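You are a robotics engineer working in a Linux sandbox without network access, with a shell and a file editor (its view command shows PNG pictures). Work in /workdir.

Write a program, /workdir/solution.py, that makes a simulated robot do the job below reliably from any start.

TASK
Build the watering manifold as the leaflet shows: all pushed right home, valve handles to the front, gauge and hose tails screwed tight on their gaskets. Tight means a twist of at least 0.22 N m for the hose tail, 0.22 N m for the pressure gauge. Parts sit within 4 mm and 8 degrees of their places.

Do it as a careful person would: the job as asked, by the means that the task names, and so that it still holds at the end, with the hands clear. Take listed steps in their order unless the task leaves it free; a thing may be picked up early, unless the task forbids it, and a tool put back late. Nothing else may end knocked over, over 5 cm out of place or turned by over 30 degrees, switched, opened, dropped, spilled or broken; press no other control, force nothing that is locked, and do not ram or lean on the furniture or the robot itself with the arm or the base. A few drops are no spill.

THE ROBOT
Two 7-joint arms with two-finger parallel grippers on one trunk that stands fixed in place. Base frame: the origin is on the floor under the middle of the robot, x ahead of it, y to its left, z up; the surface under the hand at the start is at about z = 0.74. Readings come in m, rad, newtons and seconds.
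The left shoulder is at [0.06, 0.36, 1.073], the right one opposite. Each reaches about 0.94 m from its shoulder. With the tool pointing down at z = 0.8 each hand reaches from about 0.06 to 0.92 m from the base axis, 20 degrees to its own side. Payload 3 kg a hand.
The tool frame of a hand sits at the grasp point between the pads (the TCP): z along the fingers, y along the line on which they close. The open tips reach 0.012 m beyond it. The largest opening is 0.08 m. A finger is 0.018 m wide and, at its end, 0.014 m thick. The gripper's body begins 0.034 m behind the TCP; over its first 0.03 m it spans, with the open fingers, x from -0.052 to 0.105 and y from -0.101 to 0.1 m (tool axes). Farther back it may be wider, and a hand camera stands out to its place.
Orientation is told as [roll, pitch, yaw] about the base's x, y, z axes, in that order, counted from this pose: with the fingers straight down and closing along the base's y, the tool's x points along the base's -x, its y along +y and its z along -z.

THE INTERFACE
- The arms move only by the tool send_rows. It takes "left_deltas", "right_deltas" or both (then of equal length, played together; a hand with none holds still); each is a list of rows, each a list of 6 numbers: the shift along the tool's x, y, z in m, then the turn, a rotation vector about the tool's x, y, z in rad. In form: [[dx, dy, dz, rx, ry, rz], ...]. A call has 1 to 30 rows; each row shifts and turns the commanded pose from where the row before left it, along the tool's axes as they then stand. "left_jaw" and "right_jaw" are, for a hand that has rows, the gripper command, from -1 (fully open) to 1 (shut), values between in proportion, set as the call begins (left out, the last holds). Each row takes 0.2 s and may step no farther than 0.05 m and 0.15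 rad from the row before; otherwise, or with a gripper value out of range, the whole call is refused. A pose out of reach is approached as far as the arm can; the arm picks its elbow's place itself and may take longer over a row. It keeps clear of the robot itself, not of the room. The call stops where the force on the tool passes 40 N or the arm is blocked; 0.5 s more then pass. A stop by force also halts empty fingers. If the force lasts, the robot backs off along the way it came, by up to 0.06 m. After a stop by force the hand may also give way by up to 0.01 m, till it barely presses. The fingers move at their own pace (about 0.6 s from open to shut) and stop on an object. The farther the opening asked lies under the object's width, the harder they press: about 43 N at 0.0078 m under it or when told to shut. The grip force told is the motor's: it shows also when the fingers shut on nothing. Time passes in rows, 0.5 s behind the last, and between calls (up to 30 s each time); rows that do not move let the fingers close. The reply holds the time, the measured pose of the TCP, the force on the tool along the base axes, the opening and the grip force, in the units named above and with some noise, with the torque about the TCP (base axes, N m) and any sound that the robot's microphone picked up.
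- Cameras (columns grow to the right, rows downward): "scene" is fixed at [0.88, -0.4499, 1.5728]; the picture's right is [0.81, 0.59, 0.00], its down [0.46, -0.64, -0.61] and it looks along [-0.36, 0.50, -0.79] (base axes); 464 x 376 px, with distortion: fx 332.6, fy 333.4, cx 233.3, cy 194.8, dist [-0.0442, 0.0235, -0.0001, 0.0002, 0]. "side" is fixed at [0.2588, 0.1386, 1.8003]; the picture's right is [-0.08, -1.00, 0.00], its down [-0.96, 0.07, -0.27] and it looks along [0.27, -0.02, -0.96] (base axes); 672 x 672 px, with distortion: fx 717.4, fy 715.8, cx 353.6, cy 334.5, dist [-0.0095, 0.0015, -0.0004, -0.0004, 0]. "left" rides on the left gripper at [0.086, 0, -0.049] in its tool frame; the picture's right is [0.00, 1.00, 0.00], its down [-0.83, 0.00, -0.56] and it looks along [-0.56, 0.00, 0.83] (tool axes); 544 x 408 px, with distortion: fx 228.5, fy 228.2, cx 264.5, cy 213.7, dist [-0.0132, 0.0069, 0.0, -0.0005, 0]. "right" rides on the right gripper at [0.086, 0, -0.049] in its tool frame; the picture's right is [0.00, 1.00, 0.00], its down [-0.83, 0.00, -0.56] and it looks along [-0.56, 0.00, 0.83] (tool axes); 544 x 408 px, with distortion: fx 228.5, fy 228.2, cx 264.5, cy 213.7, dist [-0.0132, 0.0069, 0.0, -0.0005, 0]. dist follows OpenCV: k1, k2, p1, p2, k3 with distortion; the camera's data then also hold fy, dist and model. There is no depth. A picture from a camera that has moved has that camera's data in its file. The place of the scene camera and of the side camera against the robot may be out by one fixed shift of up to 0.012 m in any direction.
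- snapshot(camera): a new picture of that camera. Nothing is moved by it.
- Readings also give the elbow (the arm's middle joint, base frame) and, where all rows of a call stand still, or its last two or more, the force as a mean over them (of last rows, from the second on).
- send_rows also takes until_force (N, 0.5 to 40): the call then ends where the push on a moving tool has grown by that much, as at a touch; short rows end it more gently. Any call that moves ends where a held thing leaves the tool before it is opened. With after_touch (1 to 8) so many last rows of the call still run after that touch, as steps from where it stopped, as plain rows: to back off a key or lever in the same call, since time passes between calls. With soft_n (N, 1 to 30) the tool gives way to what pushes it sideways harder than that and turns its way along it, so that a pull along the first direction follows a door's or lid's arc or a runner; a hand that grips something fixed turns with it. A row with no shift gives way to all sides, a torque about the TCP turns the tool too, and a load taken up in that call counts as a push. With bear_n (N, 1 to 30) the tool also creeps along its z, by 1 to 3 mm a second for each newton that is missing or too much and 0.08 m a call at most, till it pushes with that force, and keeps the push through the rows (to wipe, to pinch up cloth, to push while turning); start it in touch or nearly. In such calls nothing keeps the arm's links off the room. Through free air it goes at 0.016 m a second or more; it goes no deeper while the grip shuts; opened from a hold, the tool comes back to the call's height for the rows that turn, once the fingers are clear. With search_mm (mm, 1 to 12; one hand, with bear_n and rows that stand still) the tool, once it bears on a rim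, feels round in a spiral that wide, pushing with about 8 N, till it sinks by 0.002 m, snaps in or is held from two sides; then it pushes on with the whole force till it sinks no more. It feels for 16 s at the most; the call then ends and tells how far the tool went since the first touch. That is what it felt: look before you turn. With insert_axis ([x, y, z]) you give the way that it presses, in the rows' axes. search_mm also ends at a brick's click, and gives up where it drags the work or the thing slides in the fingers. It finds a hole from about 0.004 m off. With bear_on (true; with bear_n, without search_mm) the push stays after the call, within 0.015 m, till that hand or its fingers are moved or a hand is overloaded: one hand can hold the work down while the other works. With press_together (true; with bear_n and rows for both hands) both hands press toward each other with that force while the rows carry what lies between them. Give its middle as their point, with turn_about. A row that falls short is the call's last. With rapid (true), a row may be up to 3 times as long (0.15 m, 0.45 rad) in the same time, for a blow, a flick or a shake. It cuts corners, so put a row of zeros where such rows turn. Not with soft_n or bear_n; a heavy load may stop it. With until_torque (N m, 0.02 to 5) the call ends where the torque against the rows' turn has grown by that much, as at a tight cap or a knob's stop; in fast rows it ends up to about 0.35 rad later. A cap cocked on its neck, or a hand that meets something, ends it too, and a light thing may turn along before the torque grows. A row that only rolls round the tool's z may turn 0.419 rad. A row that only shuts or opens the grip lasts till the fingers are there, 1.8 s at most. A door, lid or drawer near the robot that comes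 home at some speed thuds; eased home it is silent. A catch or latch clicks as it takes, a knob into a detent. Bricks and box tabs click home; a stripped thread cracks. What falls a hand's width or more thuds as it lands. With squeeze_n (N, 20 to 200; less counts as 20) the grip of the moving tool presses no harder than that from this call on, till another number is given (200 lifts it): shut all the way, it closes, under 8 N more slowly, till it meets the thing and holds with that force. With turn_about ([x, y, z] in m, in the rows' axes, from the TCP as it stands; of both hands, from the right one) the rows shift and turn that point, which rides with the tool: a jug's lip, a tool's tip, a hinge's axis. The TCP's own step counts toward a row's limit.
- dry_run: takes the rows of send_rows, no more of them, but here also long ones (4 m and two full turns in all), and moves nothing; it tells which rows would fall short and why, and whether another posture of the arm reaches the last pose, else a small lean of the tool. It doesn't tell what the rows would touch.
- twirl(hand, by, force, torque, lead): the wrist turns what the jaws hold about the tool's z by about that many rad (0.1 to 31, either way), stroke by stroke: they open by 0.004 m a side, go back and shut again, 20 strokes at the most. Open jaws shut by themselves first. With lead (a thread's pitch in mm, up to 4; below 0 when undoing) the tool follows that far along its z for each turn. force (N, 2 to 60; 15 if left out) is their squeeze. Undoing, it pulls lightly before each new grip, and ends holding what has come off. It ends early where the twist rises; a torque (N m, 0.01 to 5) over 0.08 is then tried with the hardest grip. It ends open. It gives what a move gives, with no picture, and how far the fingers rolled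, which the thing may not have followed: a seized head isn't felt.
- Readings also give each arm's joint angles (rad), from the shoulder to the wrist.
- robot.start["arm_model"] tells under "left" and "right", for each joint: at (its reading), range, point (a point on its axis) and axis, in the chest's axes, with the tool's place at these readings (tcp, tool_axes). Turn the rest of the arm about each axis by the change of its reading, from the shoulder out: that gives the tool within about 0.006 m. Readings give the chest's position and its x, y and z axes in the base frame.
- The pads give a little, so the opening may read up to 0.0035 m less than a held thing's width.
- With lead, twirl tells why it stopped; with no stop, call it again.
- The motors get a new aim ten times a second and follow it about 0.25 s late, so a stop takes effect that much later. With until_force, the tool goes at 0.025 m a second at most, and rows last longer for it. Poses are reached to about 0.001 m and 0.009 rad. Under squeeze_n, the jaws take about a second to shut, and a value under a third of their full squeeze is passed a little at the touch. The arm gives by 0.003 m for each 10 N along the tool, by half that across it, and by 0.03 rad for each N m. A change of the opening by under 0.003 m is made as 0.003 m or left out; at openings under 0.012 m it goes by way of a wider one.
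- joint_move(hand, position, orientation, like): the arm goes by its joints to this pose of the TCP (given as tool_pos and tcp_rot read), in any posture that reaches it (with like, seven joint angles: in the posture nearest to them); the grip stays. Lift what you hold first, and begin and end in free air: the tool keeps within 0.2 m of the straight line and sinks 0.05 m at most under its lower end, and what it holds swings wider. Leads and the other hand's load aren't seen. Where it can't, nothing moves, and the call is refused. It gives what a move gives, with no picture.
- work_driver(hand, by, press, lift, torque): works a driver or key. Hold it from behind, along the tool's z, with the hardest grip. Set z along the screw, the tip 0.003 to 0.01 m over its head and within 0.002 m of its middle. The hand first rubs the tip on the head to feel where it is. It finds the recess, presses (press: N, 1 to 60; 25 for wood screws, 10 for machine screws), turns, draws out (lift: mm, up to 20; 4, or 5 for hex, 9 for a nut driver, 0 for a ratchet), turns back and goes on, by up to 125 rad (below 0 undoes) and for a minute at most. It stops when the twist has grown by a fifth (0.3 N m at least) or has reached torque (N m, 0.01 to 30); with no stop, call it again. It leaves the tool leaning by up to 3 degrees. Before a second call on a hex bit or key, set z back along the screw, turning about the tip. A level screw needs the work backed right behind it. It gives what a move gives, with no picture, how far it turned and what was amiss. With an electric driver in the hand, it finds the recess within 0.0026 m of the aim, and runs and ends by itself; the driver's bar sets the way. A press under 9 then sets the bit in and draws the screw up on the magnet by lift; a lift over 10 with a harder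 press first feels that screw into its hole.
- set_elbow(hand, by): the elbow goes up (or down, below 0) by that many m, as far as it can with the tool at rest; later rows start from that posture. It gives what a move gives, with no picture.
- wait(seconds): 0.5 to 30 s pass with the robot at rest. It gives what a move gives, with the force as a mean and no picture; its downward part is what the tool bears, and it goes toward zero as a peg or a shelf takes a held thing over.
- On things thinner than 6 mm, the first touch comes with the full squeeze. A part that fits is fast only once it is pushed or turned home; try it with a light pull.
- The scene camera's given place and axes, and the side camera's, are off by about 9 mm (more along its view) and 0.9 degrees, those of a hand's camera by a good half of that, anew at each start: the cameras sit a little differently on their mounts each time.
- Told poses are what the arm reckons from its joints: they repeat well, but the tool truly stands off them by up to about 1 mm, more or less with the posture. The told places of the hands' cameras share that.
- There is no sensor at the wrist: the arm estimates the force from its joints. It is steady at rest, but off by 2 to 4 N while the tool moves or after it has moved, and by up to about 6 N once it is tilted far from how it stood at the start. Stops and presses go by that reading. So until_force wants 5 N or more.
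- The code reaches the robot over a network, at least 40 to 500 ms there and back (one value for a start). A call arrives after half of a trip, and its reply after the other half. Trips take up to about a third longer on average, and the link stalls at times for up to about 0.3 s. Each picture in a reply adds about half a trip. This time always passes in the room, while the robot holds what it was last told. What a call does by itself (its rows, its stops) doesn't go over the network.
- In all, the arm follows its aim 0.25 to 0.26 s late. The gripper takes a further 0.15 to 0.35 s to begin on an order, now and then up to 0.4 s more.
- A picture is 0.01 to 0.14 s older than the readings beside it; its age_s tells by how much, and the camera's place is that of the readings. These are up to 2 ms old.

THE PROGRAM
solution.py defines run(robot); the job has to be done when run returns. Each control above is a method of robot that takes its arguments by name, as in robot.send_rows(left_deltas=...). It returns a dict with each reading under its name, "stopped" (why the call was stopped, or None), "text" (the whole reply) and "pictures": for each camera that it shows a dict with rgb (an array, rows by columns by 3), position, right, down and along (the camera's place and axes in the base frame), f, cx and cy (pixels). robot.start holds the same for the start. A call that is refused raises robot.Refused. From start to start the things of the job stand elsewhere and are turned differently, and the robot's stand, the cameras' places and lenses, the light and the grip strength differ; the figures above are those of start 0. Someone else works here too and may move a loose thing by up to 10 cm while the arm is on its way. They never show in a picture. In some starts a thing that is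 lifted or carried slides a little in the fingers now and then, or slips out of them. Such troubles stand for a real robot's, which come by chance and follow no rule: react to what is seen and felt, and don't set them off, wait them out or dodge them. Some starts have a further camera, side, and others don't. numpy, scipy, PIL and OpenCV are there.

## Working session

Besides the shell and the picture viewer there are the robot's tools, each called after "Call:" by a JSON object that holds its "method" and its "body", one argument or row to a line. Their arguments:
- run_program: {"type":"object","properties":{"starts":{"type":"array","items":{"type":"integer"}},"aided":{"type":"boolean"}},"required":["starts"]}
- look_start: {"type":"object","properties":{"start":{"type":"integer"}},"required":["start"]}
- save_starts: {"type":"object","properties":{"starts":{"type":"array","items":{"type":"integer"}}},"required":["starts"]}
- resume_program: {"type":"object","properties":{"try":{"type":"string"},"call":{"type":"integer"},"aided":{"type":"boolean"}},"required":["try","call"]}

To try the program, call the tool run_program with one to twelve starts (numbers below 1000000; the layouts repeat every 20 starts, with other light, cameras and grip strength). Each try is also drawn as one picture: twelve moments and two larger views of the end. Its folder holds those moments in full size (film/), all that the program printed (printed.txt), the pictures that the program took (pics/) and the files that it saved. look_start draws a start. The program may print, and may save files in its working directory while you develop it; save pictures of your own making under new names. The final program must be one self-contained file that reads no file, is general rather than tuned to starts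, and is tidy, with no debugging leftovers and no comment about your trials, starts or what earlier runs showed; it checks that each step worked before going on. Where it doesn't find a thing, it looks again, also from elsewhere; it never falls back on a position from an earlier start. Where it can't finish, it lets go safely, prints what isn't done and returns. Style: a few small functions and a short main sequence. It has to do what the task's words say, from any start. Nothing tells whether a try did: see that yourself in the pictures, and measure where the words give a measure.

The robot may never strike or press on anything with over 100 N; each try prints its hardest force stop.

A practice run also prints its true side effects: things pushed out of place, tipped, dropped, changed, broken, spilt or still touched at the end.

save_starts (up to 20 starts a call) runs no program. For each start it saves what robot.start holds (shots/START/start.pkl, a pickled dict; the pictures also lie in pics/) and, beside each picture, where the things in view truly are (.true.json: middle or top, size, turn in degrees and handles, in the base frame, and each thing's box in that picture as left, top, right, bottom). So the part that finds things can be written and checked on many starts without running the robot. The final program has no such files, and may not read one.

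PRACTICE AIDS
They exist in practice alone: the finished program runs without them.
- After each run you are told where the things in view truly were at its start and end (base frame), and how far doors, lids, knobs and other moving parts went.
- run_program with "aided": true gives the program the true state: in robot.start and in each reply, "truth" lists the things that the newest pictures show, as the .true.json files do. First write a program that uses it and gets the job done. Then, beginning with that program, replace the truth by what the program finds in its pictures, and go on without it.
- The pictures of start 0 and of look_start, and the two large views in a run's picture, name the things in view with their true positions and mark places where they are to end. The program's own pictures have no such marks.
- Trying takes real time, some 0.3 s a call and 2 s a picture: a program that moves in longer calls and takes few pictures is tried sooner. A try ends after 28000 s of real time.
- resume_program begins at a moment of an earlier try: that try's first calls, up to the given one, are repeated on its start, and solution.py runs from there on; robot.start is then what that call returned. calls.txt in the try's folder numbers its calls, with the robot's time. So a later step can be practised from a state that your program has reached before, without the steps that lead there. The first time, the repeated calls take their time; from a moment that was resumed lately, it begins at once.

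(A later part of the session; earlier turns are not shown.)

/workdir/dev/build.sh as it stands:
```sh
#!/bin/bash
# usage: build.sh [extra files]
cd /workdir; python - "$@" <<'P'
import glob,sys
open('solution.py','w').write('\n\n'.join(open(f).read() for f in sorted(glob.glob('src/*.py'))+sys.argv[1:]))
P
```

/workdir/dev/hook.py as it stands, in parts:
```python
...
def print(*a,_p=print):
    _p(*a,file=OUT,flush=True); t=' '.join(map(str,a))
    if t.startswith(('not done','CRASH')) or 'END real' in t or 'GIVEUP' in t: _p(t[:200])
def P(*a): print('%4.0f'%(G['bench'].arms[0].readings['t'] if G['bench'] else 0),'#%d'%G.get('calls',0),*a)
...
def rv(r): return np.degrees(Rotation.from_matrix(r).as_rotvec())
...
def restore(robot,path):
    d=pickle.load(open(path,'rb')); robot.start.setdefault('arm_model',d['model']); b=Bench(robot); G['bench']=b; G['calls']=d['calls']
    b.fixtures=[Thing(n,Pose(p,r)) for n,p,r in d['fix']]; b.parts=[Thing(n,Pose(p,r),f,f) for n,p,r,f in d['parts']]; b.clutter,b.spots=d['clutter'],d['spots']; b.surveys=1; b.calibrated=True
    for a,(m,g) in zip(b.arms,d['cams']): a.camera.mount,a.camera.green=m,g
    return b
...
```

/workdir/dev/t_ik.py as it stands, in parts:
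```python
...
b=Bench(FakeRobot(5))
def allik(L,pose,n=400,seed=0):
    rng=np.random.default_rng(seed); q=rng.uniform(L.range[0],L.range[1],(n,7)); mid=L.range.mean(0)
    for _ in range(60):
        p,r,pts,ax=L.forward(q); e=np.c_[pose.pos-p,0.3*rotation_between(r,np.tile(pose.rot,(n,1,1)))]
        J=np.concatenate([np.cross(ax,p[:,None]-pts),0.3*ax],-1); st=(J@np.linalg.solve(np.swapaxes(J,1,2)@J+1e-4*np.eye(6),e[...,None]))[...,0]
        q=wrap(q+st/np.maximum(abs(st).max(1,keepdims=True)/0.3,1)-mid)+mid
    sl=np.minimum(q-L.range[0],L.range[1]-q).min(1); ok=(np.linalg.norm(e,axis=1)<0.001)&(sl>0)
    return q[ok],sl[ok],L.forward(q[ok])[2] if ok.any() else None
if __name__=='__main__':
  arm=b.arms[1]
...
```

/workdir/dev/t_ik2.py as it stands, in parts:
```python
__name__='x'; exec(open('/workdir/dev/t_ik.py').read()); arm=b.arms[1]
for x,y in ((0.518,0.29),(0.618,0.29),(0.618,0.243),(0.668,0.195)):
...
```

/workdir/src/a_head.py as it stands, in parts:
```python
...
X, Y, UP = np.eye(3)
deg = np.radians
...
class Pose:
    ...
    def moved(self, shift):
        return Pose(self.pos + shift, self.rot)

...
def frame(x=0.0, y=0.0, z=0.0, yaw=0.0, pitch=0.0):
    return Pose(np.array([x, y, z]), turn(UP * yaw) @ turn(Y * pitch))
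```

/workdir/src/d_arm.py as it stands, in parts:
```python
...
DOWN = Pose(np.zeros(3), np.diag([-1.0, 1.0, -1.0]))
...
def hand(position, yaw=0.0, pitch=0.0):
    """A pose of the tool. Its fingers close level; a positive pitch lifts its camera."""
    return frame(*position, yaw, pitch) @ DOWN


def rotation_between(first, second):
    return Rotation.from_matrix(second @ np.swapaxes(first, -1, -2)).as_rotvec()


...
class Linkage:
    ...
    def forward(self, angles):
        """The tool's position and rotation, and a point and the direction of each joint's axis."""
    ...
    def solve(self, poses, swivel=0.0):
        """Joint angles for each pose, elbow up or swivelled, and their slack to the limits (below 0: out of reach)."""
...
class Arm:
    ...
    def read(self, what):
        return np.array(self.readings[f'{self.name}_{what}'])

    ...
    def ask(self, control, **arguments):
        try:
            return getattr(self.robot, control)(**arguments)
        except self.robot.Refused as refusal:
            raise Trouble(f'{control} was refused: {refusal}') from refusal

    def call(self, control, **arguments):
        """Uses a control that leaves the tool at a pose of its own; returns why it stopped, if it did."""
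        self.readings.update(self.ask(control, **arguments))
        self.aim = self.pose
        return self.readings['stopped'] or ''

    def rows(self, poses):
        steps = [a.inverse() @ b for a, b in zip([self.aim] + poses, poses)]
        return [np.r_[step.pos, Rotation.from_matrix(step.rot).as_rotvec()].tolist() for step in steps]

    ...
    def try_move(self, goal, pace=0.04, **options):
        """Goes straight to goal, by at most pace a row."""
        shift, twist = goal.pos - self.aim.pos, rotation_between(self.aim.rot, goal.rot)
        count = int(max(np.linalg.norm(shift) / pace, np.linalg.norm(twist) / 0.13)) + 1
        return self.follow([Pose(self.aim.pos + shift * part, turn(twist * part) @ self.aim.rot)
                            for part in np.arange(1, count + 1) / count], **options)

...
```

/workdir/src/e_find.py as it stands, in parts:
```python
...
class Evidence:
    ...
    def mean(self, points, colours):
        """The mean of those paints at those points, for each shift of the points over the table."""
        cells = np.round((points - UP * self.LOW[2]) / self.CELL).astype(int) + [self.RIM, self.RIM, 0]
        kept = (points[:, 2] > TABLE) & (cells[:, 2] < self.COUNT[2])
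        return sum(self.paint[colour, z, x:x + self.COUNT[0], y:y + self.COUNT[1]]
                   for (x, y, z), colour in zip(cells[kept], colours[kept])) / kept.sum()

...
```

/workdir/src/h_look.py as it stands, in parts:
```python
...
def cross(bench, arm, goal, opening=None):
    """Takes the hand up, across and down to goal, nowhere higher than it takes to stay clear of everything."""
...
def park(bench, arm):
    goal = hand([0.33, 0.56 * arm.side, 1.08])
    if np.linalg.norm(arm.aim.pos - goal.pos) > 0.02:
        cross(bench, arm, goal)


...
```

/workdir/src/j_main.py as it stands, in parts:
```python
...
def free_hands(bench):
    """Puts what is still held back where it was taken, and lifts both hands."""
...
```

```bash
cd /workdir; cat > /tmp/t1.py <<'E'
exec(open('/workdir/dev/t_ik.py').read().split("if __name__")[0])
for a in b.arms: print(a.name,a.linkage.range)
arm=b.arms[1]; L=arm.linkage
def refine_q(L,poses,q0):
    out=[]; q=np.array([q0],float); mid=L.range.mean(0); fr=np.arange(7)!=2
    for pose in poses:
        for _ in range(40):
            p,r,pts,ax=L.forward(q); e=np.c_[pose.pos-p,0.3*rotation_between(r,pose.rot[None])]
            J=np.concatenate([np.cross(ax,p[:,None]-pts),0.3*ax],-1)*fr[:,None]; st=(J@np.linalg.solve(np.swapaxes(J,1,2)@J+1e-4*np.eye(6),e[...,None]))[...,0]
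            q=q+st/np.maximum(abs(st).max(1,keepdims=True)/0.3,1)
        out.append((q[0].copy(),np.minimum(q-L.range[0],L.range[1]-q).min(),np.linalg.norm(e),pts[0,3]))
    return out
for x,y in [(0.518,0.29),(0.618,0.29),(0.618,0.243),(0.668,0.29),(0.668,0.197)]:
  for pitch in (-62,-70):
    h=hand([x-0.0355,y,0.8585],0,deg(pitch)); path=[h@frame(z=-0.008-o) for o in (0,0.07)]; path+= [path[-1].moved(UP*0.04),path[-1].moved(UP*0.2)]
    q,sl,pts=allik(L,path[0],600); print(x,y,pitch,len(q))
    seen=[]
    for k in np.argsort(-sl):
        if all(abs(q[k]-s).max()>1.0 for s in seen) and len(seen)<5 and pts[k,3,2]>0.9:
            seen.append(q[k]); R=refine_q(L,path,q[k]); print('    ',q[k],'elbow',pts[k,3],'slacks',np.array([r[1] if r[2]<0.001 else -9 for r in R]),'top',R[-1][0])
E
python3 /tmp/t1.py
```

```text
left [[-2.86 -1.73 -2.86  0.1  -2.86 -0.58 -3.65]
 [ 2.86  1.73  2.86  3.04  2.86  3.12  2.08]]
right [[-2.86 -1.73 -2.86  0.1  -2.86 -0.58 -3.65]
 [ 2.86  1.73  2.86  3.04  2.86  3.12  2.08]]
0.518 0.29 -62 132
     [-1.24 -1.31  2.07  1.54 -0.16  0.45  1.65] elbow [ 0.03 -0.04  1.12] slacks [0.42 0.35 0.35 0.46] top [-1.09 -0.74  2.07  1.64 -0.56  0.75  1.62]
     [ 1.9   1.29 -1.06  1.54 -0.2   0.45  1.68] elbow [ 0.03 -0.04  1.12] slacks [0.4  0.33 0.33 0.45] top [ 2.04  0.73 -1.06  1.64 -0.58  0.75  1.63]
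     [ 0.36  1.48  1.29  1.51 -2.48  1.67  1.94] elbow [ 0.33 -0.17  1.08] slacks [0.14 0.06 0.07 0.2 ] top [ 0.4   0.91  1.29  1.58 -1.93  1.67  1.88]
     [-2.75 -1.4  -1.92  1.5  -2.39  1.63  1.98] elbow [ 0.32 -0.17  1.1 ] slacks [0.1  0.02 0.04 0.15] top [-2.71 -0.84 -1.92  1.57 -1.86  1.61  1.89]
0.518 0.29 -70 76
     [-1.18 -1.42  1.99  1.53 -0.22  0.46  1.79] elbow [ 0.01 -0.04  1.09] slacks [0.29 0.25 0.24 0.33] top [-1.02 -0.84  1.99  1.67 -0.65  0.71  1.75]
     [ 1.97  1.45 -1.18  1.54 -0.13  0.46  1.74] elbow [ 0.01 -0.04  1.08] slacks [0.27 0.3  0.29 0.35] top [ 2.14  0.86 -1.18  1.68 -0.61  0.7   1.73]
     [ 0.35  1.61  1.36  1.52 -2.76  1.78  1.89] elbow [ 0.33 -0.18  1.04] slacks [0.11 0.12 0.12 0.18] top [ 0.39  1.02  1.36  1.64 -2.17  1.8   1.9 ]
     [-2.76 -1.52 -1.86  1.52 -2.64  1.75  1.95] elbow [ 0.32 -0.17  1.07] slacks [0.1  0.05 0.06 0.14] top [-2.72 -0.94 -1.86  1.63 -2.08  1.74  1.93]
0.618 0.29 -62 216
     [-1.55 -1.32  2.18  1.26 -0.3   0.46  1.65] elbow [ 0.12 -0.04  1.11] slacks [0.41 0.34 0.38 0.56] top [-1.37 -0.81  2.18  1.46 -0.52  0.67  1.51]
     [ 1.58  1.3  -0.94  1.26 -0.36  0.47  1.68] elbow [ 0.12 -0.04  1.11] slacks [0.4  0.31 0.35 0.55] top [ 1.75  0.8  -0.94  1.46 -0.56  0.68  1.53]
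     [ 0.39  1.47  1.21  1.23 -2.45  1.43  1.84] elbow [ 0.32 -0.17  1.08] slacks [0.24 0.16 0.18 0.32] top [ 0.38  0.97  1.21  1.4  -1.99  1.51  1.76]
     [-2.69 -1.35 -2.09  1.22 -2.28  1.35  1.9 ] elbow [ 0.31 -0.16  1.1 ] slacks [0.17 0.09 0.12 0.17] top [-2.69 -0.86 -2.09  1.4  -1.85  1.42  1.78]
     [ 1.06  1.05 -0.06  1.18 -1.4   0.83  2.03] elbow [ 0.22 -0.09  1.16] slacks [ 0.05 -0.02  0.04  0.31] top [ 1.15  0.59 -0.06  1.4  -1.21  0.97  1.77]
0.618 0.29 -70 133
     [-1.48 -1.43  2.05  1.26 -0.33  0.46  1.78] elbow [ 0.1  -0.04  1.08] slacks [0.29 0.23 0.25 0.42] top [-1.28 -0.91  2.05  1.51 -0.6   0.61  1.66]
     [ 1.66  1.43 -1.09  1.26 -0.33  0.46  1.79] elbow [ 0.1  -0.04  1.08] slacks [0.29 0.23 0.25 0.42] top [ 1.86  0.91 -1.09  1.51 -0.6   0.61  1.66]
     [ 0.39  1.53  1.23  1.25 -2.64  1.5   1.87] elbow [ 0.32 -0.17  1.06] slacks [0.2  0.13 0.15 0.26] top [ 0.37  1.01  1.23  1.47 -2.17  1.59  1.82]
     [-2.71 -1.44 -2.01  1.24 -2.53  1.46  1.92] elbow [ 0.32 -0.16  1.08] slacks [0.15 0.08 0.09 0.13] top [-2.73 -0.93 -2.01  1.46 -2.08  1.52  1.85]
0.618 0.243 -62 131
     [ 1.69  1.29 -1.04  1.51 -0.28  0.31  1.66] elbow [ 0.09 -0.04  1.12] slacks [0.42 0.29 0.31 0.49] top [ 1.86  0.7  -1.04  1.67 -0.65  0.59  1.59]
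     [-1.43 -1.32  2.08  1.51 -0.18  0.3   1.6 ] elbow [ 0.09 -0.04  1.11] slacks [0.41 0.35 0.35 0.51] top [-1.26 -0.72  2.08  1.67 -0.61  0.58  1.57]
     [ 0.2   1.5   1.3   1.49 -2.56  1.53  1.84] elbow [ 0.36 -0.22  1.07] slacks [0.22 0.15 0.15 0.26] top [ 0.2   0.9   1.3   1.62 -1.97  1.51  1.81]
     [ 1.84  1.65 -1.31  1.47  0.72  0.39  1.04] elbow [ 0.05 -0.04  1.03] slacks [0.07 0.16 0.28 0.75] top [ 2.02  0.97 -1.31  1.7  -0.08  0.49  1.25]
     [-2.79 -1.2  -2.18  1.45 -2.21  1.32  2.02] elbow [ 0.33 -0.19  1.14] slacks [ 0.06 -0.02  0.01  0.08] top [-2.78 -0.66 -2.18  1.6  -1.72  1.29  1.86]
0.618 0.243 -70 71
     [-1.37 -1.43  1.98  1.51 -0.27  0.3   1.78] elbow [ 0.07 -0.03  1.08] slacks [0.29 0.21 0.2  0.32] top [-1.19 -0.82  1.98  1.71 -0.73  0.53  1.75]
     [ 1.78  1.46 -1.18  1.52 -0.2   0.3   1.74] elbow [ 0.07 -0.03  1.08] slacks [0.27 0.26 0.24 0.34] top [ 1.97  0.83 -1.18  1.71 -0.7   0.52  1.74]
     [ 0.21  1.51  1.26  1.5  -2.69  1.58  1.9 ] elbow [ 0.35 -0.22  1.07] slacks [0.18 0.1  0.1  0.18] top [ 0.22  0.9   1.26  1.68 -2.11  1.56  1.9 ]
     [-2.82 -1.28 -2.11  1.48 -2.43  1.45  2.05] elbow [ 0.34 -0.19  1.12] slacks [ 0.03 -0.05 -0.03  0.06] top [-2.8  -0.72 -2.11  1.66 -1.92  1.4   1.96]
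0.668 0.29 -62 220
     [-1.77 -1.32  2.33  1.03 -0.49  0.53  1.67] elbow [ 0.18 -0.06  1.09] slacks [0.4  0.29 0.34 0.53] top [-1.58 -0.83  2.33  1.32 -0.6   0.69  1.5 ]
     [ 1.37  1.32 -0.81  1.03 -0.49  0.53  1.68] elbow [ 0.18 -0.06  1.1 ] slacks [0.4  0.29 0.34 0.58] top [ 1.56  0.82 -0.81  1.32 -0.6   0.69  1.5 ]
     [ 0.47  1.46  1.1   1.01 -2.35  1.27  1.79] elbow [ 0.31 -0.15  1.07] slacks [0.27 0.19 0.21 0.38] top [ 0.43  0.97  1.1   1.27 -1.95  1.39  1.7 ]
     [-2.61 -1.37 -2.21  0.99 -2.2   1.2   1.83] elbow [ 0.3  -0.14  1.09] slacks [0.24 0.14 0.17 0.22] top [-2.65 -0.88 -2.21  1.26 -1.81  1.31  1.72]
     [-1.58 -1.67  1.8   1.03  0.52  0.54  1.21] elbow [ 0.14 -0.05  1.02] slacks [0.06 0.13 0.21 0.52] top [-1.33 -1.21  1.8   1.34  0.28  0.62  1.05]
0.668 0.29 -70 199
     [-1.68 -1.44  2.14  1.05 -0.44  0.51  1.79] elbow [ 0.16 -0.05  1.07] slacks [0.29 0.19 0.23 0.45] top [-1.45 -0.93  2.14  1.38 -0.62  0.6   1.63]
     [ 1.47  1.44 -1.01  1.05 -0.43  0.51  1.78] elbow [ 0.16 -0.05  1.07] slacks [0.29 0.2  0.24 0.45] top [ 1.7   0.94 -1.01  1.38 -0.61  0.6   1.62]
     [ 0.47  1.5   1.12  1.03 -2.54  1.33  1.85] elbow [ 0.31 -0.15  1.06] slacks [0.22 0.13 0.15 0.29] top [ 0.41  1.    1.12  1.34 -2.13  1.45  1.78]
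     [-2.66 -1.47 -2.06  1.03 -2.5   1.32  1.87] elbow [ 0.31 -0.15  1.06] slacks [0.2  0.12 0.14 0.14] top [-2.72 -0.97 -2.06  1.34 -2.1   1.43  1.79]
     [ 1.07  1.19 -0.18  0.97 -1.43  0.82  2.05] elbow [ 0.23 -0.08  1.11] slacks [ 0.03 -0.08 -0.03  0.22] top [ 1.18  0.69 -0.18  1.32 -1.33  0.92  1.86]
0.668 0.197 -62 133
     [-1.53 -1.3   2.09  1.55 -0.27  0.19  1.62] elbow [ 0.12 -0.04  1.12] slacks [0.43 0.25 0.27 0.49] top [-1.36 -0.66  2.09  1.73 -0.72  0.48  1.59]
     [ 1.62  1.31 -1.06  1.56 -0.23  0.19  1.59] elbow [ 0.12 -0.04  1.12] slacks [0.42 0.27 0.29 0.49] top [ 1.79  0.67 -1.06  1.73 -0.71  0.47  1.59]
     [ 0.07  1.46  1.27  1.53 -2.55  1.43  1.83] elbow [ 0.37 -0.26  1.08] slacks [0.24 0.15 0.15 0.27] top [ 0.06  0.82  1.27  1.68 -1.94  1.37  1.81]
     [-1.4  -1.61  1.89  1.51  0.74  0.27  0.94] elbow [ 0.08 -0.04  1.04] slacks [0.12 0.22 0.36 0.73] top [-1.23 -0.85  1.89  1.77 -0.31  0.39  1.34]
     [ 1.76  1.67 -1.3   1.49  0.87  0.31  0.87] elbow [ 0.08 -0.04  1.02] slacks [0.06 0.15 0.27 0.82] top [ 1.94  0.91 -1.3   1.77 -0.15  0.37  1.24]
0.668 0.197 -70 54
     [-1.45 -1.45  1.95  1.56 -0.27  0.17  1.77] elbow [ 0.1  -0.04  1.08] slacks [0.28 0.14 0.12 0.28] top [-1.26 -0.79  1.95  1.77 -0.83  0.41  1.8 ]
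     [ 1.7   1.47 -1.2   1.56 -0.21  0.17  1.73] elbow [ 0.09 -0.04  1.08] slacks [0.26 0.18 0.15 0.29] top [ 1.89  0.8  -1.2   1.77 -0.82  0.41  1.79]
     [ 0.09  1.48  1.24  1.55 -2.7   1.49  1.89] elbow [ 0.37 -0.25  1.07] slacks [0.16 0.1  0.1  0.17] top [ 0.07  0.83  1.24  1.74 -2.09  1.43  1.9 ]
```

```bash
cd /workdir; cp /tmp/exp.py /tmp/exp_hold.py; cat > /tmp/exp.py <<'E'
np.set_printoptions(precision=2)
def dry(arm,path): return arm.ask('dry_run',**{f'{arm.name}_deltas':arm.rows(path)})['text'][:260].replace('\n',' ')
def main(robot):
    bench=restore(robot,'/workdir/runs/047_start21/state16.pkl')
    arm=bench.arms[1]
    for x,y,pitch,like in CASES:
        try:
            for a in bench.arms: park(bench,a)
            h=hand([x-0.0355,y,0.8585],0,deg(pitch)); path=[h@frame(z=-0.008-o) for o in (0.11,0.07,0.035,0.015,0)]
            P('CASE',x,y,pitch,like,'q',arm.read('joint angles'))
            if like is None:
                for st in ([-0.02,-0.15,0.08],[-0.0,-0.05,0.1],[0.05,-0.15,0.15],[0.1,-0.1,0.15],[-0.02,-0.3,0.08]):
                    P('   ',st,dry(arm,[hand(path[0].pos+st,0,deg(-30))]+path))
                continue
            top=path[1].moved(UP*0.2); path=[path[1].moved(UP*0.04)]+path[1:]
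            arm.call('joint_move',hand=arm.name,position=top.pos.tolist(),like=like,orientation=Rotation.from_matrix(top.rot@DOWN.rot).as_euler('xyz').tolist())
            P('   top q',arm.read('joint angles'),'elbow',arm.read('elbow'),dry(arm,path))
            for p in path+path[::-1]+[top]:
                ok=arm.try_move(p,0.02); P('     ',ok,'q',arm.read('joint angles'),'elbow',arm.read('elbow'),'err',(arm.pose.pos-p.pos)*1000,rv(arm.pose.rot@p.rot.T))
        except Trouble as t: P('   TROUBLE',t); free_hands(bench)
OUTQ=[0.4,0.91,1.29,1.58,-1.93,1.67,1.88]; INQ=[2.04,0.73,-1.06,1.64,-0.58,0.75,1.63]
CASES=[(0.518,0.29,-62,None),(0.518,0.29,-62,OUTQ),(0.518,0.29,-66,OUTQ),(0.518,0.29,-62,INQ),(0.618,0.29,-66,OUTQ),(0.618,0.243,-66,OUTQ),(0.618,0.243,-66,INQ),(0.518,0.29,-62,None)]
E
dev/build.sh dev/hook.py /tmp/exp.py
```

```text
(no output)
```

Call:
{"method": "resume_program", "body": {
  "try": "047_start21",
  "call": 624,
  "aided": true
}}

```text
start 21: the program ran to its end; ended at 1813 s after 114 calls; force stops 0; side effects: none; picture: runs/061_start21/film.png
truly, at the start (base frame, m): white riser middle [0.579, 0.435, 0.775], turned 105.0 degrees; red outlet valve middle [0.803, 0.438, 0.778], turned -119.0 degrees; black gasket middle [0.554, 0.276, 0.761], turned -90.0 degrees; white riser middle [0.756, 0.289, 0.775], turned -179.0 degrees; blue outlet valve middle [0.592, 0.489, 0.778], turned 92.0 degrees; black gasket middle [0.554, 0.211, 0.761], turned -90.0 degrees; white riser middle [0.412, 0.27, 0.775], turned -59.0 degrees; yellow outlet valve middle [0.458, 0.36, 0.778], turned 144.0 degrees; black gasket middle [0.554, 0.146, 0.761], turned -90.0 degrees; white riser middle [0.539, 0.358, 0.775], turned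 -54.0 degrees; threaded adaptor middle [0.569, -0.051, 0.765], turned -144.0 degrees; black gasket middle [0.555, 0.081, 0.761], turned -90.0 degrees; grey stop end middle [0.458, -0.097, 0.754], turned 175.0 degrees; hose tail middle [0.464, 0.116, 0.761], turned -121.0 degrees; hose tail middle [0.467, 0.042, 0.754], turned -85.0 degrees; hose tail middle [0.563, -0.121, 0.754], turned 31.0 degrees
truly, at the end (base frame, m): white riser middle [0.668, 0.007, 0.83], turned 29.0 degrees; red outlet valve middle [0.658, 0.292, 0.879], turned -91.0 degrees; black gasket middle [0.669, 0.292, 0.905], turned -77.0 degrees; white riser middle [0.668, 0.197, 0.83], turned -165.0 degrees; blue outlet valve middle [0.657, 0.198, 0.879], turned -90.0 degrees; black gasket middle [0.668, 0.007, 0.879], turned -98.0 degrees; white riser middle [0.668, 0.102, 0.83], turned -90.0 degrees; yellow outlet valve middle [0.658, 0.102, 0.879], turned -90.0 degrees; black gasket middle [0.668, 0.102, 0.905], turned -110.0 degrees; white riser middle [0.668, 0.292, 0.83], turned -76.0 degrees; threaded adaptor middle [0.668, 0.007, 0.866], turned -135.0 degrees; black gasket middle [0.668, 0.197, 0.905], turned -69.0 degrees; grey stop end middle [0.668, -0.059, 0.776], turned 0.0 degrees; hose tail middle [0.668, 0.292, 0.928], turned -34.0 degrees; hose tail middle [0.668, 0.198, 0.928], turned 127.0 degrees; hose tail middle [0.668, 0.102, 0.928], turned -87.0 degrees
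1812 #687 END real 93
```

```bash
cd /workdir; cut -c1-330 runs/061_start21/full.txt
```

```text
1609 #574 CASE 0.518 0.29 -62 None q [-0.41 -0.71 -0.2   2.68 -0.14  1.16 -0.51]
1609 #575     [-0.02, -0.15, 0.08] right hand would fall short: row 2, 3, 4, 5, 6 (row 2: the arm would meet the other arm; short by 0.082 m and 0.262 rad; another posture of the arm reaches the last pose)
1609 #576     [-0.0, -0.05, 0.1] right hand would fall short: row 2, 3, 4, 5, 6 (row 2: the arm would meet the other arm; short by 0.059 m and 0.297 rad; another posture of the arm reaches the last pose)
1609 #577     [0.05, -0.15, 0.15] right hand would fall short: row 2, 3, 4, 5, 6 (row 2: the arm would meet the other arm; short by 0.076 m and 0.192 rad; another posture of the arm reaches the last pose)
1609 #578     [0.1, -0.1, 0.15] right hand would fall short: row 2, 3, 4 (row 2: the arm would meet the other arm; short by 0.067 m and 0.175 rad; another posture of the arm reaches the last pose)
1609 #579     [-0.02, -0.3, 0.08] right hand would fall short: row 2, 3, 4, 5, 6 (row 2: the arm would meet the other arm; short by 0.093 m and 0.157 rad; another posture of the arm reaches the last pose)
1609 #579 CASE 0.518 0.29 -62 [0.4, 0.91, 1.29, 1.58, -1.93, 1.67, 1.88] q [-0.41 -0.71 -0.2   2.68 -0.14  1.16 -0.51]
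1609 #580     joint_move right [ 413.4  289.3 1094.5] F [-1.0, -0.1, -2.7] w 0.0799  
1615 #581    top q [ 0.42  0.85  1.23  1.58 -1.87  1.62  1.9 ] elbow [ 0.26 -0.18  1.26] right hand would fall short: row 1, 2, 3, 4, 5 (row 1: the arm would meet the other arm; short by 0.113 m and 0.0 rad; another posture of the arm reaches the last pose)
1617 #582     SHORT try_move main run 8 from [ 413.4  289.3 1094.5] to [413.63 290.   935.12] err [  0.37   0.1  113.18] [0.05 0.01 0.1 ] F [-2.  -0.5 -1.6] w 0.0799 q [ 0.45  0.89  1.17  1.61 -1.9   1.59  1.96]
1617 #582       False q [ 0.45  0.89  1.17  1.61 -1.9   1.59  1.96] elbow [ 0.27 -0.18  1.25] err [  0.37   0.1  113.18] [0.05 0.01 0.1 ]
1618 #583     SHORT try_move main run 8 from [ 414.   290.1 1048.3] to [413.63 290.   895.12] err [  0.47   0.   153.28] [0.05 0.06 0.22] F [-2.  -0.5 -1.7] w 0.0799 q [ 0.45  0.89  1.17  1.61 -1.9   1.59  1.96]
1618 #583       False q [ 0.45  0.89  1.17  1.61 -1.9   1.59  1.96] elbow [ 0.27 -0.18  1.25] err [  0.47   0.   153.28] [0.05 0.06 0.22]
1619 #584     SHORT try_move main run 9 from [ 414.1  290.  1048.4] to [444.53 290.   878.69] err [-30.43   0.   169.81] [0.05 0.06 0.22] F [-2.1 -0.4 -1.6] w 0.0799 q [ 0.45  0.89  1.17  1.61 -1.9   1.59  1.96]
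1619 #584       False q [ 0.45  0.89  1.17  1.61 -1.9   1.59  1.96] elbow [ 0.27 -0.18  1.25] err [-30.43   0.   169.81] [0.05 0.06 0.22]
1620 #585     SHORT try_move main run 10 from [ 414.1  290.  1048.5] to [462.19 290.   869.3 ] err [-48.09   0.   179.2 ] [0.05 0.06 0.22] F [-2.  -0.5 -1.6] w 0.0799 q [ 0.45  0.89  1.17  1.61 -1.9   1.59  1.96]
1620 #585       False q [ 0.45  0.89  1.17  1.61 -1.9   1.59  1.96] elbow [ 0.27 -0.18  1.25] err [-48.09   0.   179.2 ] [0.05 0.06 0.22]
1621 #586     SHORT try_move main run 10 from [ 414.1  290.  1048.5] to [475.44 290.   862.26] err [-61.34   0.   186.24] [0.05 0.06 0.22] F [-1.9 -0.5 -1.6] w 0.0799 q [ 0.45  0.89  1.17  1.61 -1.9   1.59  1.96]
1621 #586       False q [ 0.45  0.89  1.17  1.61 -1.9   1.59  1.96] elbow [ 0.27 -0.18  1.25] err [-61.34   0.   186.24] [0.05 0.06 0.22]
1622 #587     SHORT try_move main run 10 from [ 414.1  290.  1048.5] to [475.44 290.   862.26] err [-61.34   0.   186.24] [0.05 0.06 0.22] F [-1.9 -0.4 -1.6] w 0.0799 q [ 0.45  0.89  1.17  1.61 -1.9   1.59  1.96]
1622 #587       False q [ 0.45  0.89  1.17  1.61 -1.9   1.59  1.96] elbow [ 0.27 -0.18  1.25] err [-61.34   0.   186.24] [0.05 0.06 0.22]
1623 #588     SHORT try_move main run 10 from [ 414.1  290.  1048.5] to [462.19 290.   869.3 ] err [-48.09   0.   179.2 ] [0.05 0.06 0.22] F [-1.9 -0.5 -1.7] w 0.0799 q [ 0.45  0.89  1.17  1.61 -1.9   1.59  1.96]
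1623 #588       False q [ 0.45  0.89  1.17  1.61 -1.9   1.59  1.96] elbow [ 0.27 -0.18  1.25] err [-48.09   0.   179.2 ] [0.05 0.06 0.22]
1624 #589     SHORT try_move main run 9 from [ 414.1  290.  1048.5] to [444.53 290.   878.69] err [-30.43   0.   169.81] [0.05 0.06 0.22] F [-1.9 -0.5 -1.7] w 0.0799 q [ 0.45  0.89  1.17  1.61 -1.9   1.59  1.96]
1624 #589       False q [ 0.45  0.89  1.17  1.61 -1.9   1.59  1.96] elbow [ 0.27 -0.18  1.25] err [-30.43   0.   169.81] [0.05 0.06 0.22]
1625 #590     SHORT try_move main run 8 from [ 414.1  290.  1048.5] to [413.63 290.   895.12] err [  0.47   0.   153.38] [0.05 0.06 0.22] F [-2.  -0.4 -1.6] w 0.0799 q [ 0.45  0.89  1.17  1.61 -1.9   1.59  1.96]
1625 #590       False q [ 0.45  0.89  1.17  1.61 -1.9   1.59  1.96] elbow [ 0.27 -0.18  1.25] err [  0.47   0.   153.38] [0.05 0.06 0.22]
1626 #591     SHORT try_move main run 6 from [ 414.1  290.  1048.5] to [413.63 290.   935.12] err [  0.47   0.   113.38] [0.05 0.06 0.22] F [-2.  -0.5 -1.6] w 0.0799 q [ 0.45  0.89  1.17  1.61 -1.9   1.59  1.96]
1626 #591       False q [ 0.45  0.89  1.17  1.61 -1.9   1.59  1.96] elbow [ 0.27 -0.18  1.25] err [  0.47   0.   113.38] [0.05 0.06 0.22]
1628 #592       True q [ 0.43  0.85  1.22  1.57 -1.86  1.62  1.89] elbow [ 0.26 -0.18  1.26] err [ 0.37 -0.4  -0.12] [-0.05  0.06 -0.39]
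1636 #595     joint_move right [ 330.  -560.2 1079.8] F [-0.9, 1.9, -2.9] w 0.0799  
1642 #596 CASE 0.518 0.29 -66 [0.4, 0.91, 1.29, 1.58, -1.93, 1.67, 1.88] q [-0.64 -0.68  0.01  2.68  0.    1.15 -0.64]
1642 #597     joint_move right [ 411.3  290.5 1090. ] F [-0.2, -0.6, -3.0] w 0.0799  
1647 #598    top q [ 0.45  0.85  1.2   1.6  -1.92  1.64  1.93] elbow [ 0.26 -0.18  1.26] right hand would fall short: row 1, 2, 3, 4, 5 (row 1: the arm would meet the other arm; short by 0.144 m and 0.0 rad; another posture of the arm reaches the last pose)
1648 #599     SHORT try_move main run 8 from [ 411.3  290.5 1090. ] to [411.24 290.   930.23] err [  0.26   0.   143.87] [ 0.19 -0.01 -0.27] F [-0.8  0.5 -2.2] w 0.0799 q [ 0.46  0.86  1.18  1.61 -1.93  1.64  1.96]
1648 #599       False q [ 0.46  0.86  1.18  1.61 -1.93  1.64  1.96] elbow [ 0.26 -0.18  1.26] err [  0.26   0.   143.87] [ 0.19 -0.01 -0.27]
1649 #600     SHORT try_move main run 10 from [ 411.5  290.  1074.1] to [411.24 290.   890.23] err [  0.26   0.   182.87] [ 0.16 -0.01 -0.21] F [-1.8  0.9 -0.9] w 0.0799 q [ 0.46  0.86  1.18  1.61 -1.93  1.64  1.96]
1649 #600       False q [ 0.46  0.86  1.18  1.61 -1.93  1.64  1.96] elbow [ 0.26 -0.18  1.26] err [  0.26   0.   182.87] [ 0.16 -0.01 -0.21]
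1650 #601     SHORT try_move main run 10 from [ 411.5  290.  1073.1] to [443.22 290.   875.99] err [-31.72   0.   197.21] [ 0.16 -0.01 -0.21] F [-1.7  0.9 -0.9] w 0.0799 q [ 0.46  0.86  1.18  1.61 -1.93  1.64  1.96]
1650 #601       False q [ 0.46  0.86  1.18  1.61 -1.93  1.64  1.96] elbow [ 0.26 -0.18  1.26] err [-31.72   0.   197.21] [ 0.16 -0.01 -0.21]
1651 #602     SHORT try_move main run 11 from [ 411.5  290.  1073.2] to [461.49 290.   867.85] err [-49.99   0.   205.35] [ 0.16 -0.01 -0.21] F [-1.8  1.  -0.9] w 0.0799 q [ 0.46  0.86  1.18  1.61 -1.93  1.64  1.96]
1651 #602       False q [ 0.46  0.86  1.18  1.61 -1.93  1.64  1.96] elbow [ 0.26 -0.18  1.26] err [-49.99   0.   205.35] [ 0.16 -0.01 -0.21]
1652 #603     SHORT try_move main run 12 from [ 411.5  290.  1073.2] to [475.19 290.   861.75] err [-63.79   0.2  210.35] [ 0.16 -0.01 -0.21] F [-0.7  2.3 -0.9] w 0.0799 q [ 0.46  0.86  1.18  1.61 -1.93  1.63  1.96]
1652 #603       False q [ 0.46  0.86  1.18  1.61 -1.93  1.63  1.96] elbow [ 0.26 -0.18  1.26] err [-63.79   0.2  210.35] [ 0.16 -0.01 -0.21]
1653 #604     SHORT try_move main run 11 from [ 411.4  290.2 1072.1] to [475.19 290.   861.75] err [-63.79   0.2  210.45] [ 0.16 -0.01 -0.21] F [-0.7  2.4 -0.9] w 0.0799 q [ 0.46  0.86  1.18  1.61 -1.93  1.63  1.96]
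1653 #604       False q [ 0.46  0.86  1.18  1.61 -1.93  1.63  1.96] elbow [ 0.26 -0.18  1.26] err [-63.79   0.2  210.45] [ 0.16 -0.01 -0.21]
1654 #605     SHORT try_move main run 11 from [ 411.4  290.2 1072.2] to [461.49 290.   867.85] err [-50.09   0.2  204.35] [ 0.16 -0.01 -0.21] F [-0.7  2.3 -0.9] w 0.0799 q [ 0.46  0.86  1.18  1.61 -1.93  1.63  1.96]
1654 #605       False q [ 0.46  0.86  1.18  1.61 -1.93  1.63  1.96] elbow [ 0.26 -0.18  1.26] err [-50.09   0.2  204.35] [ 0.16 -0.01 -0.21]
1656 #606     SHORT try_move main run 10 from [ 411.4  290.2 1072.2] to [443.22 290.   875.99] err [-31.82   0.2  196.21] [ 0.16 -0.01 -0.21] F [-0.7  2.3 -0.9] w 0.0799 q [ 0.46  0.86  1.18  1.61 -1.93  1.63  1.96]
1656 #606       False q [ 0.46  0.86  1.18  1.61 -1.93  1.63  1.96] elbow [ 0.26 -0.18  1.26] err [-31.82   0.2  196.21] [ 0.16 -0.01 -0.21]
1656 #607     SHORT try_move main run 10 from [ 411.4  290.2 1072.2] to [411.24 290.   890.23] err [  0.16   0.2  181.97] [ 0.16 -0.01 -0.21] F [-0.8  2.4 -0.9] w 0.0799 q [ 0.46  0.86  1.18  1.61 -1.93  1.63  1.96]
1656 #607       False q [ 0.46  0.86  1.18  1.61 -1.93  1.63  1.96] elbow [ 0.26 -0.18  1.26] err [  0.16   0.2  181.97] [ 0.16 -0.01 -0.21]
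1658 #608     SHORT try_move main run 8 from [ 411.4  290.2 1072.2] to [411.24 290.   930.23] err [  0.16   0.2  141.97] [ 0.16 -0.01 -0.21] F [-0.7  2.4 -0.8] w 0.0799 q [ 0.46  0.86  1.18  1.61 -1.93  1.63  1.96]
1658 #608       False q [ 0.46  0.86  1.18  1.61 -1.93  1.63  1.96] elbow [ 0.26 -0.18  1.26] err [  0.16   0.2  141.97] [ 0.16 -0.01 -0.21]
1659 #609       True q [ 0.45  0.83  1.19  1.61 -1.92  1.63  1.93] elbow [ 0.26 -0.18  1.26] err [ 0.16 -0.9   0.37] [-0.33 -0.01  0.24]
1666 #612     joint_move right [ 330.5 -560.3 1079.2] F [-1.0, 0.8, -1.3] w 0.0799  
1673 #613 CASE 0.518 0.29 -62 [2.04, 0.73, -1.06, 1.64, -0.58, 0.75, 1.63] q [-0.65 -0.69  0.01  2.68  0.01  1.15 -0.64]
1673 #614     joint_move right [ 413.9  289.9 1094.7] F [-0.6, 0.7, -2.6] w 0.0799  
1678 #615    top q [ 2.04  0.73 -1.06  1.63 -0.57  0.76  1.62] elbow [ 0.01 -0.11  1.28] right hand would fall short: row 1, 2, 3, 4, 5 (row 1: the arm would meet the other arm; short by 0.116 m and 0.0 rad; another posture of the arm reaches the last pose)
1680 #616     SHORT try_move main run 8 from [ 413.9  289.9 1094.7] to [413.63 290.   935.12] err [  0.47  -0.2  114.68] [ 0.19  0.06 -0.28] F [-1.2  0.4 -1.6] w 0.0799 q [ 2.03  0.79 -1.04  1.67 -0.57  0.7   1.69]
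1680 #616       False q [ 2.03  0.79 -1.04  1.67 -0.57  0.7   1.69] elbow [ 0.01 -0.1   1.26] err [  0.47  -0.2  114.68] [ 0.19  0.06 -0.28]
1681 #617     SHORT try_move main run 8 from [ 414.1  289.8 1049.8] to [413.63 290.   895.12] err [  0.27  -0.2  154.88] [ 0.19  0.06 -0.16] F [-1.2  0.4 -1.8] w 0.0799 q [ 2.03  0.79 -1.04  1.67 -0.57  0.7   1.69]
1681 #617       False q [ 2.03  0.79 -1.04  1.67 -0.57  0.7   1.69] elbow [ 0.01 -0.1   1.26] err [  0.27  -0.2  154.88] [ 0.19  0.06 -0.16]
1682 #618     SHORT try_move main run 9 from [ 413.9  289.8 1050. ] to [444.53 290.   878.69] err [-30.63  -0.2  171.21] [ 0.19  0.06 -0.16] F [-1.2  0.3 -1.7] w 0.0799 q [ 2.03  0.79 -1.04  1.67 -0.57  0.7   1.69]
1682 #618       False q [ 2.03  0.79 -1.04  1.67 -0.57  0.7   1.69] elbow [ 0.01 -0.1   1.26] err [-30.63  -0.2  171.21] [ 0.19  0.06 -0.16]
1683 #619     SHORT try_move main run 10 from [ 413.9  289.8 1049.9] to [462.19 290.   869.3 ] err [-48.29  -0.2  180.6 ] [ 0.19  0.06 -0.16] F [-1.2  0.4 -1.7] w 0.0799 q [ 2.03  0.79 -1.04  1.67 -0.57  0.7   1.69]
1683 #619       False q [ 2.03  0.79 -1.04  1.67 -0.57  0.7   1.69] elbow [ 0.01 -0.1   1.26] err [-48.29  -0.2  180.6 ] [ 0.19  0.06 -0.16]
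1684 #620     SHORT try_move main run 10 from [ 413.9  289.8 1049.9] to [475.44 290.   862.26] err [-61.54  -0.2  187.64] [ 0.19  0.06 -0.16] F [-1.3  0.2 -1.7] w 0.0799 q [ 2.03  0.79 -1.04  1.67 -0.57  0.7   1.69]
1684 #620       False q [ 2.03  0.79 -1.04  1.67 -0.57  0.7   1.69] elbow [ 0.01 -0.1   1.26] err [-61.54  -0.2  187.64] [ 0.19  0.06 -0.16]
1685 #621     SHORT try_move main run 10 from [ 413.9  289.8 1049.9] to [475.44 290.   862.26] err [-61.54  -0.2  187.64] [ 0.19  0.06 -0.16] F [-1.2  0.3 -1.6] w 0.0799 q [ 2.03  0.79 -1.04  1.67 -0.57  0.7   1.69]
1685 #621       False q [ 2.03  0.79 -1.04  1.67 -0.57  0.7   1.69] elbow [ 0.01 -0.1   1.26] err [-61.54  -0.2  187.64] [ 0.19  0.06 -0.16]
1686 #622     SHORT try_move main run 10 from [ 413.9  289.8 1049.9] to [462.19 290.   869.3 ] err [-48.29  -0.2  180.6 ] [ 0.19  0.06 -0.16] F [-1.3  0.4 -1.5] w 0.0799 q [ 2.03  0.79 -1.04  1.67 -0.57  0.7   1.69]
1686 #622       False q [ 2.03  0.79 -1.04  1.67 -0.57  0.7   1.69] elbow [ 0.01 -0.1   1.26] err [-48.29  -0.2  180.6 ] [ 0.19  0.06 -0.16]
1688 #623     SHORT try_move main run 9 from [ 413.9  289.8 1049.9] to [444.53 290.   878.69] err [-30.63  -0.2  171.21] [ 0.19  0.06 -0.16] F [-1.2  0.3 -1.7] w 0.0799 q [ 2.03  0.79 -1.04  1.67 -0.57  0.7   1.69]
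1688 #623       False q [ 2.03  0.79 -1.04  1.67 -0.57  0.7   1.69] elbow [ 0.01 -0.1   1.26] err [-30.63  -0.2  171.21] [ 0.19  0.06 -0.16]
1688 #624     SHORT try_move main run 8 from [ 413.9  289.8 1049.9] to [413.63 290.   895.12] err [  0.27  -0.2  154.78] [ 0.19  0.06 -0.16] F [-1.2  0.4 -1.7] w 0.0799 q [ 2.03  0.79 -1.04  1.67 -0.57  0.7   1.69]
1688 #624       False q [ 2.03  0.79 -1.04  1.67 -0.57  0.7   1.69] elbow [ 0.01 -0.1   1.26] err [  0.27  -0.2  154.78] [ 0.19  0.06 -0.16]
1690 #625     SHORT try_move main run 6 from [ 413.9  289.8 1049.9] to [413.63 290.   935.12] err [  0.27  -0.2  114.78] [ 0.19  0.06 -0.16] F [-1.2  0.3 -1.7] w 0.0799 q [ 2.03  0.79 -1.04  1.67 -0.57  0.7   1.69]
1690 #625       False q [ 2.03  0.79 -1.04  1.67 -0.57  0.7   1.69] elbow [ 0.01 -0.1   1.26] err [  0.27  -0.2  114.78] [ 0.19  0.06 -0.16]
1691 #626       True q [ 2.04  0.73 -1.05  1.64 -0.58  0.75  1.62] elbow [ 0.01 -0.11  1.28] err [-0.33  0.6  -0.12] [-0.35  0.17  0.43]
1700 #630     joint_move right [ 330.2 -560.1 1079.3] F [-1.3, 0.3, -2.1] w 0.0799  
1704 #631 CASE 0.618 0.29 -66 [0.4, 0.91, 1.29, 1.58, -1.93, 1.67, 1.88] q [-0.63 -0.68 -0.01  2.68  0.    1.15 -0.64]
1704 #632     joint_move right [ 511.   290.  1089.7] F [-2.4, 1.9, -2.3] w 0.0799  
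1709 #633    top q [ 0.41  0.92  1.14  1.44 -2.    1.5   1.81] elbow [ 0.28 -0.18  1.24] every row is in reach
1711 #634       True q [ 0.48  1.11  0.99  1.45 -2.14  1.46  2.01] elbow [ 0.3  -0.16  1.17] err [ 0.36  0.2  -0.13] [-0.12 -0.01  0.02]
1713 #635       True q [ 0.51  1.16  0.94  1.42 -2.17  1.44  2.05] elbow [ 0.3  -0.15  1.15] err [0.16 0.   0.07] [-0.07 -0.    0.13]
1714 #636       True q [ 0.52  1.21  0.91  1.33 -2.19  1.38  2.03] elbow [ 0.3  -0.15  1.14] err [0.48 0.5  0.61] [ 0.32 -0.29 -0.07]
1716 #637       True q [ 0.51  1.25  0.92  1.27 -2.22  1.35  2.  ] elbow [ 0.3  -0.15  1.12] err [-0.09 -0.5   0.55] [-0.21  0.11 -0.07]
1717 #638       True q [ 0.52  1.28  0.9   1.21 -2.23  1.32  1.98] elbow [ 0.3  -0.14  1.11] err [-0.19  0.6  -0.05] [-0.23  0.22 -0.12]
1718 #639       True q [ 0.52  1.28  0.91  1.22 -2.23  1.32  1.99] elbow [ 0.3  -0.15  1.11] err [0.01 0.2  0.15] [ 0.28  0.22 -0.17]
1719 #640       True q [ 0.52  1.25  0.91  1.27 -2.22  1.35  2.01] elbow [ 0.3  -0.15  1.12] err [ 0.91 -0.8  -0.05] [ 0.37 -0.41 -0.08]
1720 #641       True q [ 0.51  1.21  0.92  1.33 -2.2   1.38  2.02] elbow [ 0.3  -0.15  1.14] err [-0.32  0.2   0.21] [-0.05 -0.12  0.01]
1721 #642       True q [ 0.5   1.17  0.95  1.42 -2.18  1.45  2.05] elbow [ 0.3  -0.15  1.15] err [0.36 0.   0.17] [ 0.   -0.12  0.11]
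1722 #643       True q [ 0.48  1.1   0.98  1.45 -2.13  1.45  2.01] elbow [ 0.3  -0.16  1.18] err [-0.04 -0.1  -0.13] [-0.07 -0.    0.01]
1725 #644       True q [ 0.41  0.92  1.12  1.43 -1.99  1.49  1.81] elbow [ 0.28 -0.18  1.24] err [ 0.76  0.   -1.23] [-0.09  0.11  0.02]
1734 #647     joint_move right [ 330.  -560.5 1080. ] F [-0.7, 1.3, -2.1] w 0.0799  
1741 #648 CASE 0.618 0.243 -66 [0.4, 0.91, 1.29, 1.58, -1.93, 1.67, 1.88] q [-0.64 -0.69  0.01  2.68  0.01  1.15 -0.65]
1741 #649     joint_move right [ 510.9  243.  1089.9] F [-1.1, -0.3, -2.5] w 0.0799  
1745 #650    top q [ 0.24  0.83  1.2   1.64 -1.97  1.48  1.88] elbow [ 0.29 -0.22  1.26] every row is in reach
1748 #651       True q [ 0.32  1.04  1.05  1.66 -2.17  1.48  2.07] elbow [ 0.32 -0.2   1.2 ] err [0.76 0.4  0.17] [-0.09 -0.23  0.36]
1749 #652       True q [ 0.29  1.19  1.1   1.65 -2.29  1.54  2.07] elbow [ 0.33 -0.2   1.16] err [-0.04 -0.8  -0.43] [ 0.24  0.22 -0.22]
1751 #653       True q [ 0.3   1.22  1.06  1.57 -2.32  1.47  2.05] elbow [ 0.34 -0.2   1.14] err [-0.22  0.    0.01] [ 0.24  0.22 -0.11]
1752 #654       True q [ 0.32  1.24  1.04  1.51 -2.33  1.44  2.03] elbow [ 0.34 -0.2   1.14] err [-0.09  0.6   0.45] [-0.21 -0.24  0.22]
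1753 #655       True q [ 0.31  1.28  1.04  1.47 -2.36  1.42  2.01] elbow [ 0.34 -0.2   1.13] err [-0.29  0.1  -0.25] [-0.19 -0.12  0.27]
1754 #656       True q [ 0.31  1.27  1.04  1.47 -2.36  1.42  2.01] elbow [ 0.34 -0.2   1.13] err [-0.29  0.   -0.05] [-0.21 -0.18  0.16]
1756 #657       True q [ 0.31  1.25  1.05  1.51 -2.34  1.45  2.03] elbow [ 0.34 -0.2   1.13] err [0.11 0.5  0.75] [ 0.28 -0.12 -0.35]
1757 #658       True q [ 0.3   1.22  1.06  1.57 -2.32  1.47  2.05] elbow [ 0.34 -0.2   1.14] err [ 1.28 -0.4  -0.19] [0.28 0.34 0.11]
1758 #659       True q [ 0.3   1.19  1.1   1.65 -2.29  1.54  2.06] elbow [ 0.33 -0.2   1.16] err [ 0.76 -0.4  -0.03] [-0.26  0.28 -0.17]
1760 #660       True q [ 0.28  1.12  1.14  1.67 -2.24  1.55  2.04] elbow [ 0.33 -0.21  1.18] err [-0.04 -0.2   0.37] [-0.16 -0.18 -0.08]
1762 #661       True q [ 0.18  0.96  1.34  1.66 -2.1   1.58  1.84] elbow [ 0.31 -0.23  1.24] err [-0.14  0.4   0.37] [ 0.28 -0.12  0.06]
1772 #664     joint_move right [ 329.8 -559.9 1080. ] F [-2.6, 1.7, -3.4] w 0.0799  
1778 #665 CASE 0.618 0.243 -66 [2.04, 0.73, -1.06, 1.64, -0.58, 0.75, 1.63] q [-0.64 -0.69  0.    2.68  0.01  1.15 -0.64]
1778 #666     joint_move right [ 511.   243.4 1089.8] F [-1.9, 0.8, -2.0] w 0.0799  
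1784 #667    top q [ 1.92  0.76 -1.11  1.69 -0.67  0.56  1.66] elbow [ 0.05 -0.1   1.28] every row is in reach
1786 #668       True q [ 1.89  1.1  -1.1   1.71 -0.54  0.37  1.84] elbow [ 0.03 -0.05  1.18] err [ 0.86 -0.7   0.07] [ 0.12 -0.23 -0.02]
1788 #669       True q [ 1.91  1.24 -1.12  1.7  -0.38  0.33  1.8 ] elbow [ 0.03 -0.04  1.14] err [ 0.86 -1.1   0.67] [ 0.12 -0.23 -0.02]
1789 #670       True q [ 1.81  1.29 -1.1   1.61 -0.37  0.32  1.79] elbow [ 0.06 -0.04  1.13] err [ 0.38 -0.3  -0.19] [ 0.09 -0.23  0.04]
1790 #671       True q [ 1.76  1.3  -1.08  1.55 -0.37  0.32  1.77] elbow [ 0.07 -0.04  1.12] err [-1.69  0.8  -0.45] [-0.42  0.28  0.03]
1791 #672       True q [ 1.72  1.33 -1.08  1.51 -0.36  0.31  1.78] elbow [ 0.09 -0.04  1.11] err [ 0.81  0.2  -0.35] [ 0.16 -0.23  0.08]
1792 #673       True q [ 1.72  1.32 -1.07  1.51 -0.36  0.31  1.77] elbow [ 0.09 -0.04  1.11] err [ 0.31 -0.6  -0.15] [0.12 0.28 0.2 ]
1794 #674       True q [ 1.76  1.3  -1.08  1.56 -0.36  0.31  1.77] elbow [ 0.07 -0.04  1.12] err [ 0.51 -0.5   0.35] [0.12 0.28 0.09]
1795 #675       True q [ 1.82  1.29 -1.1   1.61 -0.37  0.32  1.78] elbow [ 0.06 -0.04  1.13] err [ 0.28 -0.1   0.01] [-0.37 -0.29  0.08]
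1796 #676       True q [ 1.91  1.24 -1.12  1.7  -0.37  0.33  1.79] elbow [ 0.03 -0.04  1.14] err [-0.24  0.5   0.57] [-0.32 -0.29  0.07]
1797 #677       True q [ 1.93  1.16 -1.14  1.72 -0.38  0.35  1.74] elbow [ 0.03 -0.05  1.17] err [ 0.06 -0.5  -0.63] [ 0.07  0.28 -0.36]
1800 #678       True q [ 2.    0.89 -1.25  1.72 -0.42  0.48  1.52] elbow [ 0.02 -0.09  1.25] err [-1.04 -0.9   0.67] [ 0.07 -0.12  0.16]
1808 #681     joint_move right [ 329.5 -559.8 1079.3] F [-1.3, 2.4, -0.2] w 0.0799  
1812 #682 CASE 0.518 0.29 -62 None q [-0.64 -0.69 -0.    2.68 -0.    1.15 -0.64]
1812 #683     [-0.02, -0.15, 0.08] right hand would fall short: row 2, 3, 4, 5, 6 (row 2: the arm would meet the other arm; short by 0.083 m and 0.279 rad; another posture of the arm reaches the last pose)
1812 #684     [-0.0, -0.05, 0.1] right hand would fall short: row 2, 3, 4, 5, 6 (row 2: the arm would meet the other arm; short by 0.059 m and 0.297 rad; another posture of the arm reaches the last pose)
1812 #685     [0.05, -0.15, 0.15] right hand would fall short: row 2, 3, 4, 5, 6 (row 2: the arm would meet the other arm; short by 0.077 m and 0.192 rad; another posture of the arm reaches the last pose)
1812 #686     [0.1, -0.1, 0.15] right hand would fall short: row 2, 3, 4, 5 (row 2: the arm would meet the other arm; short by 0.068 m and 0.175 rad; another posture of the arm reaches the last pose)
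1812 #687     [-0.02, -0.3, 0.08] right hand would fall short: row 2, 3, 4, 5, 6 (row 2: the arm would meet the other arm; short by 0.094 m and 0.175 rad; another posture of the arm reaches the last pose)
1812 #687 END real 93
```

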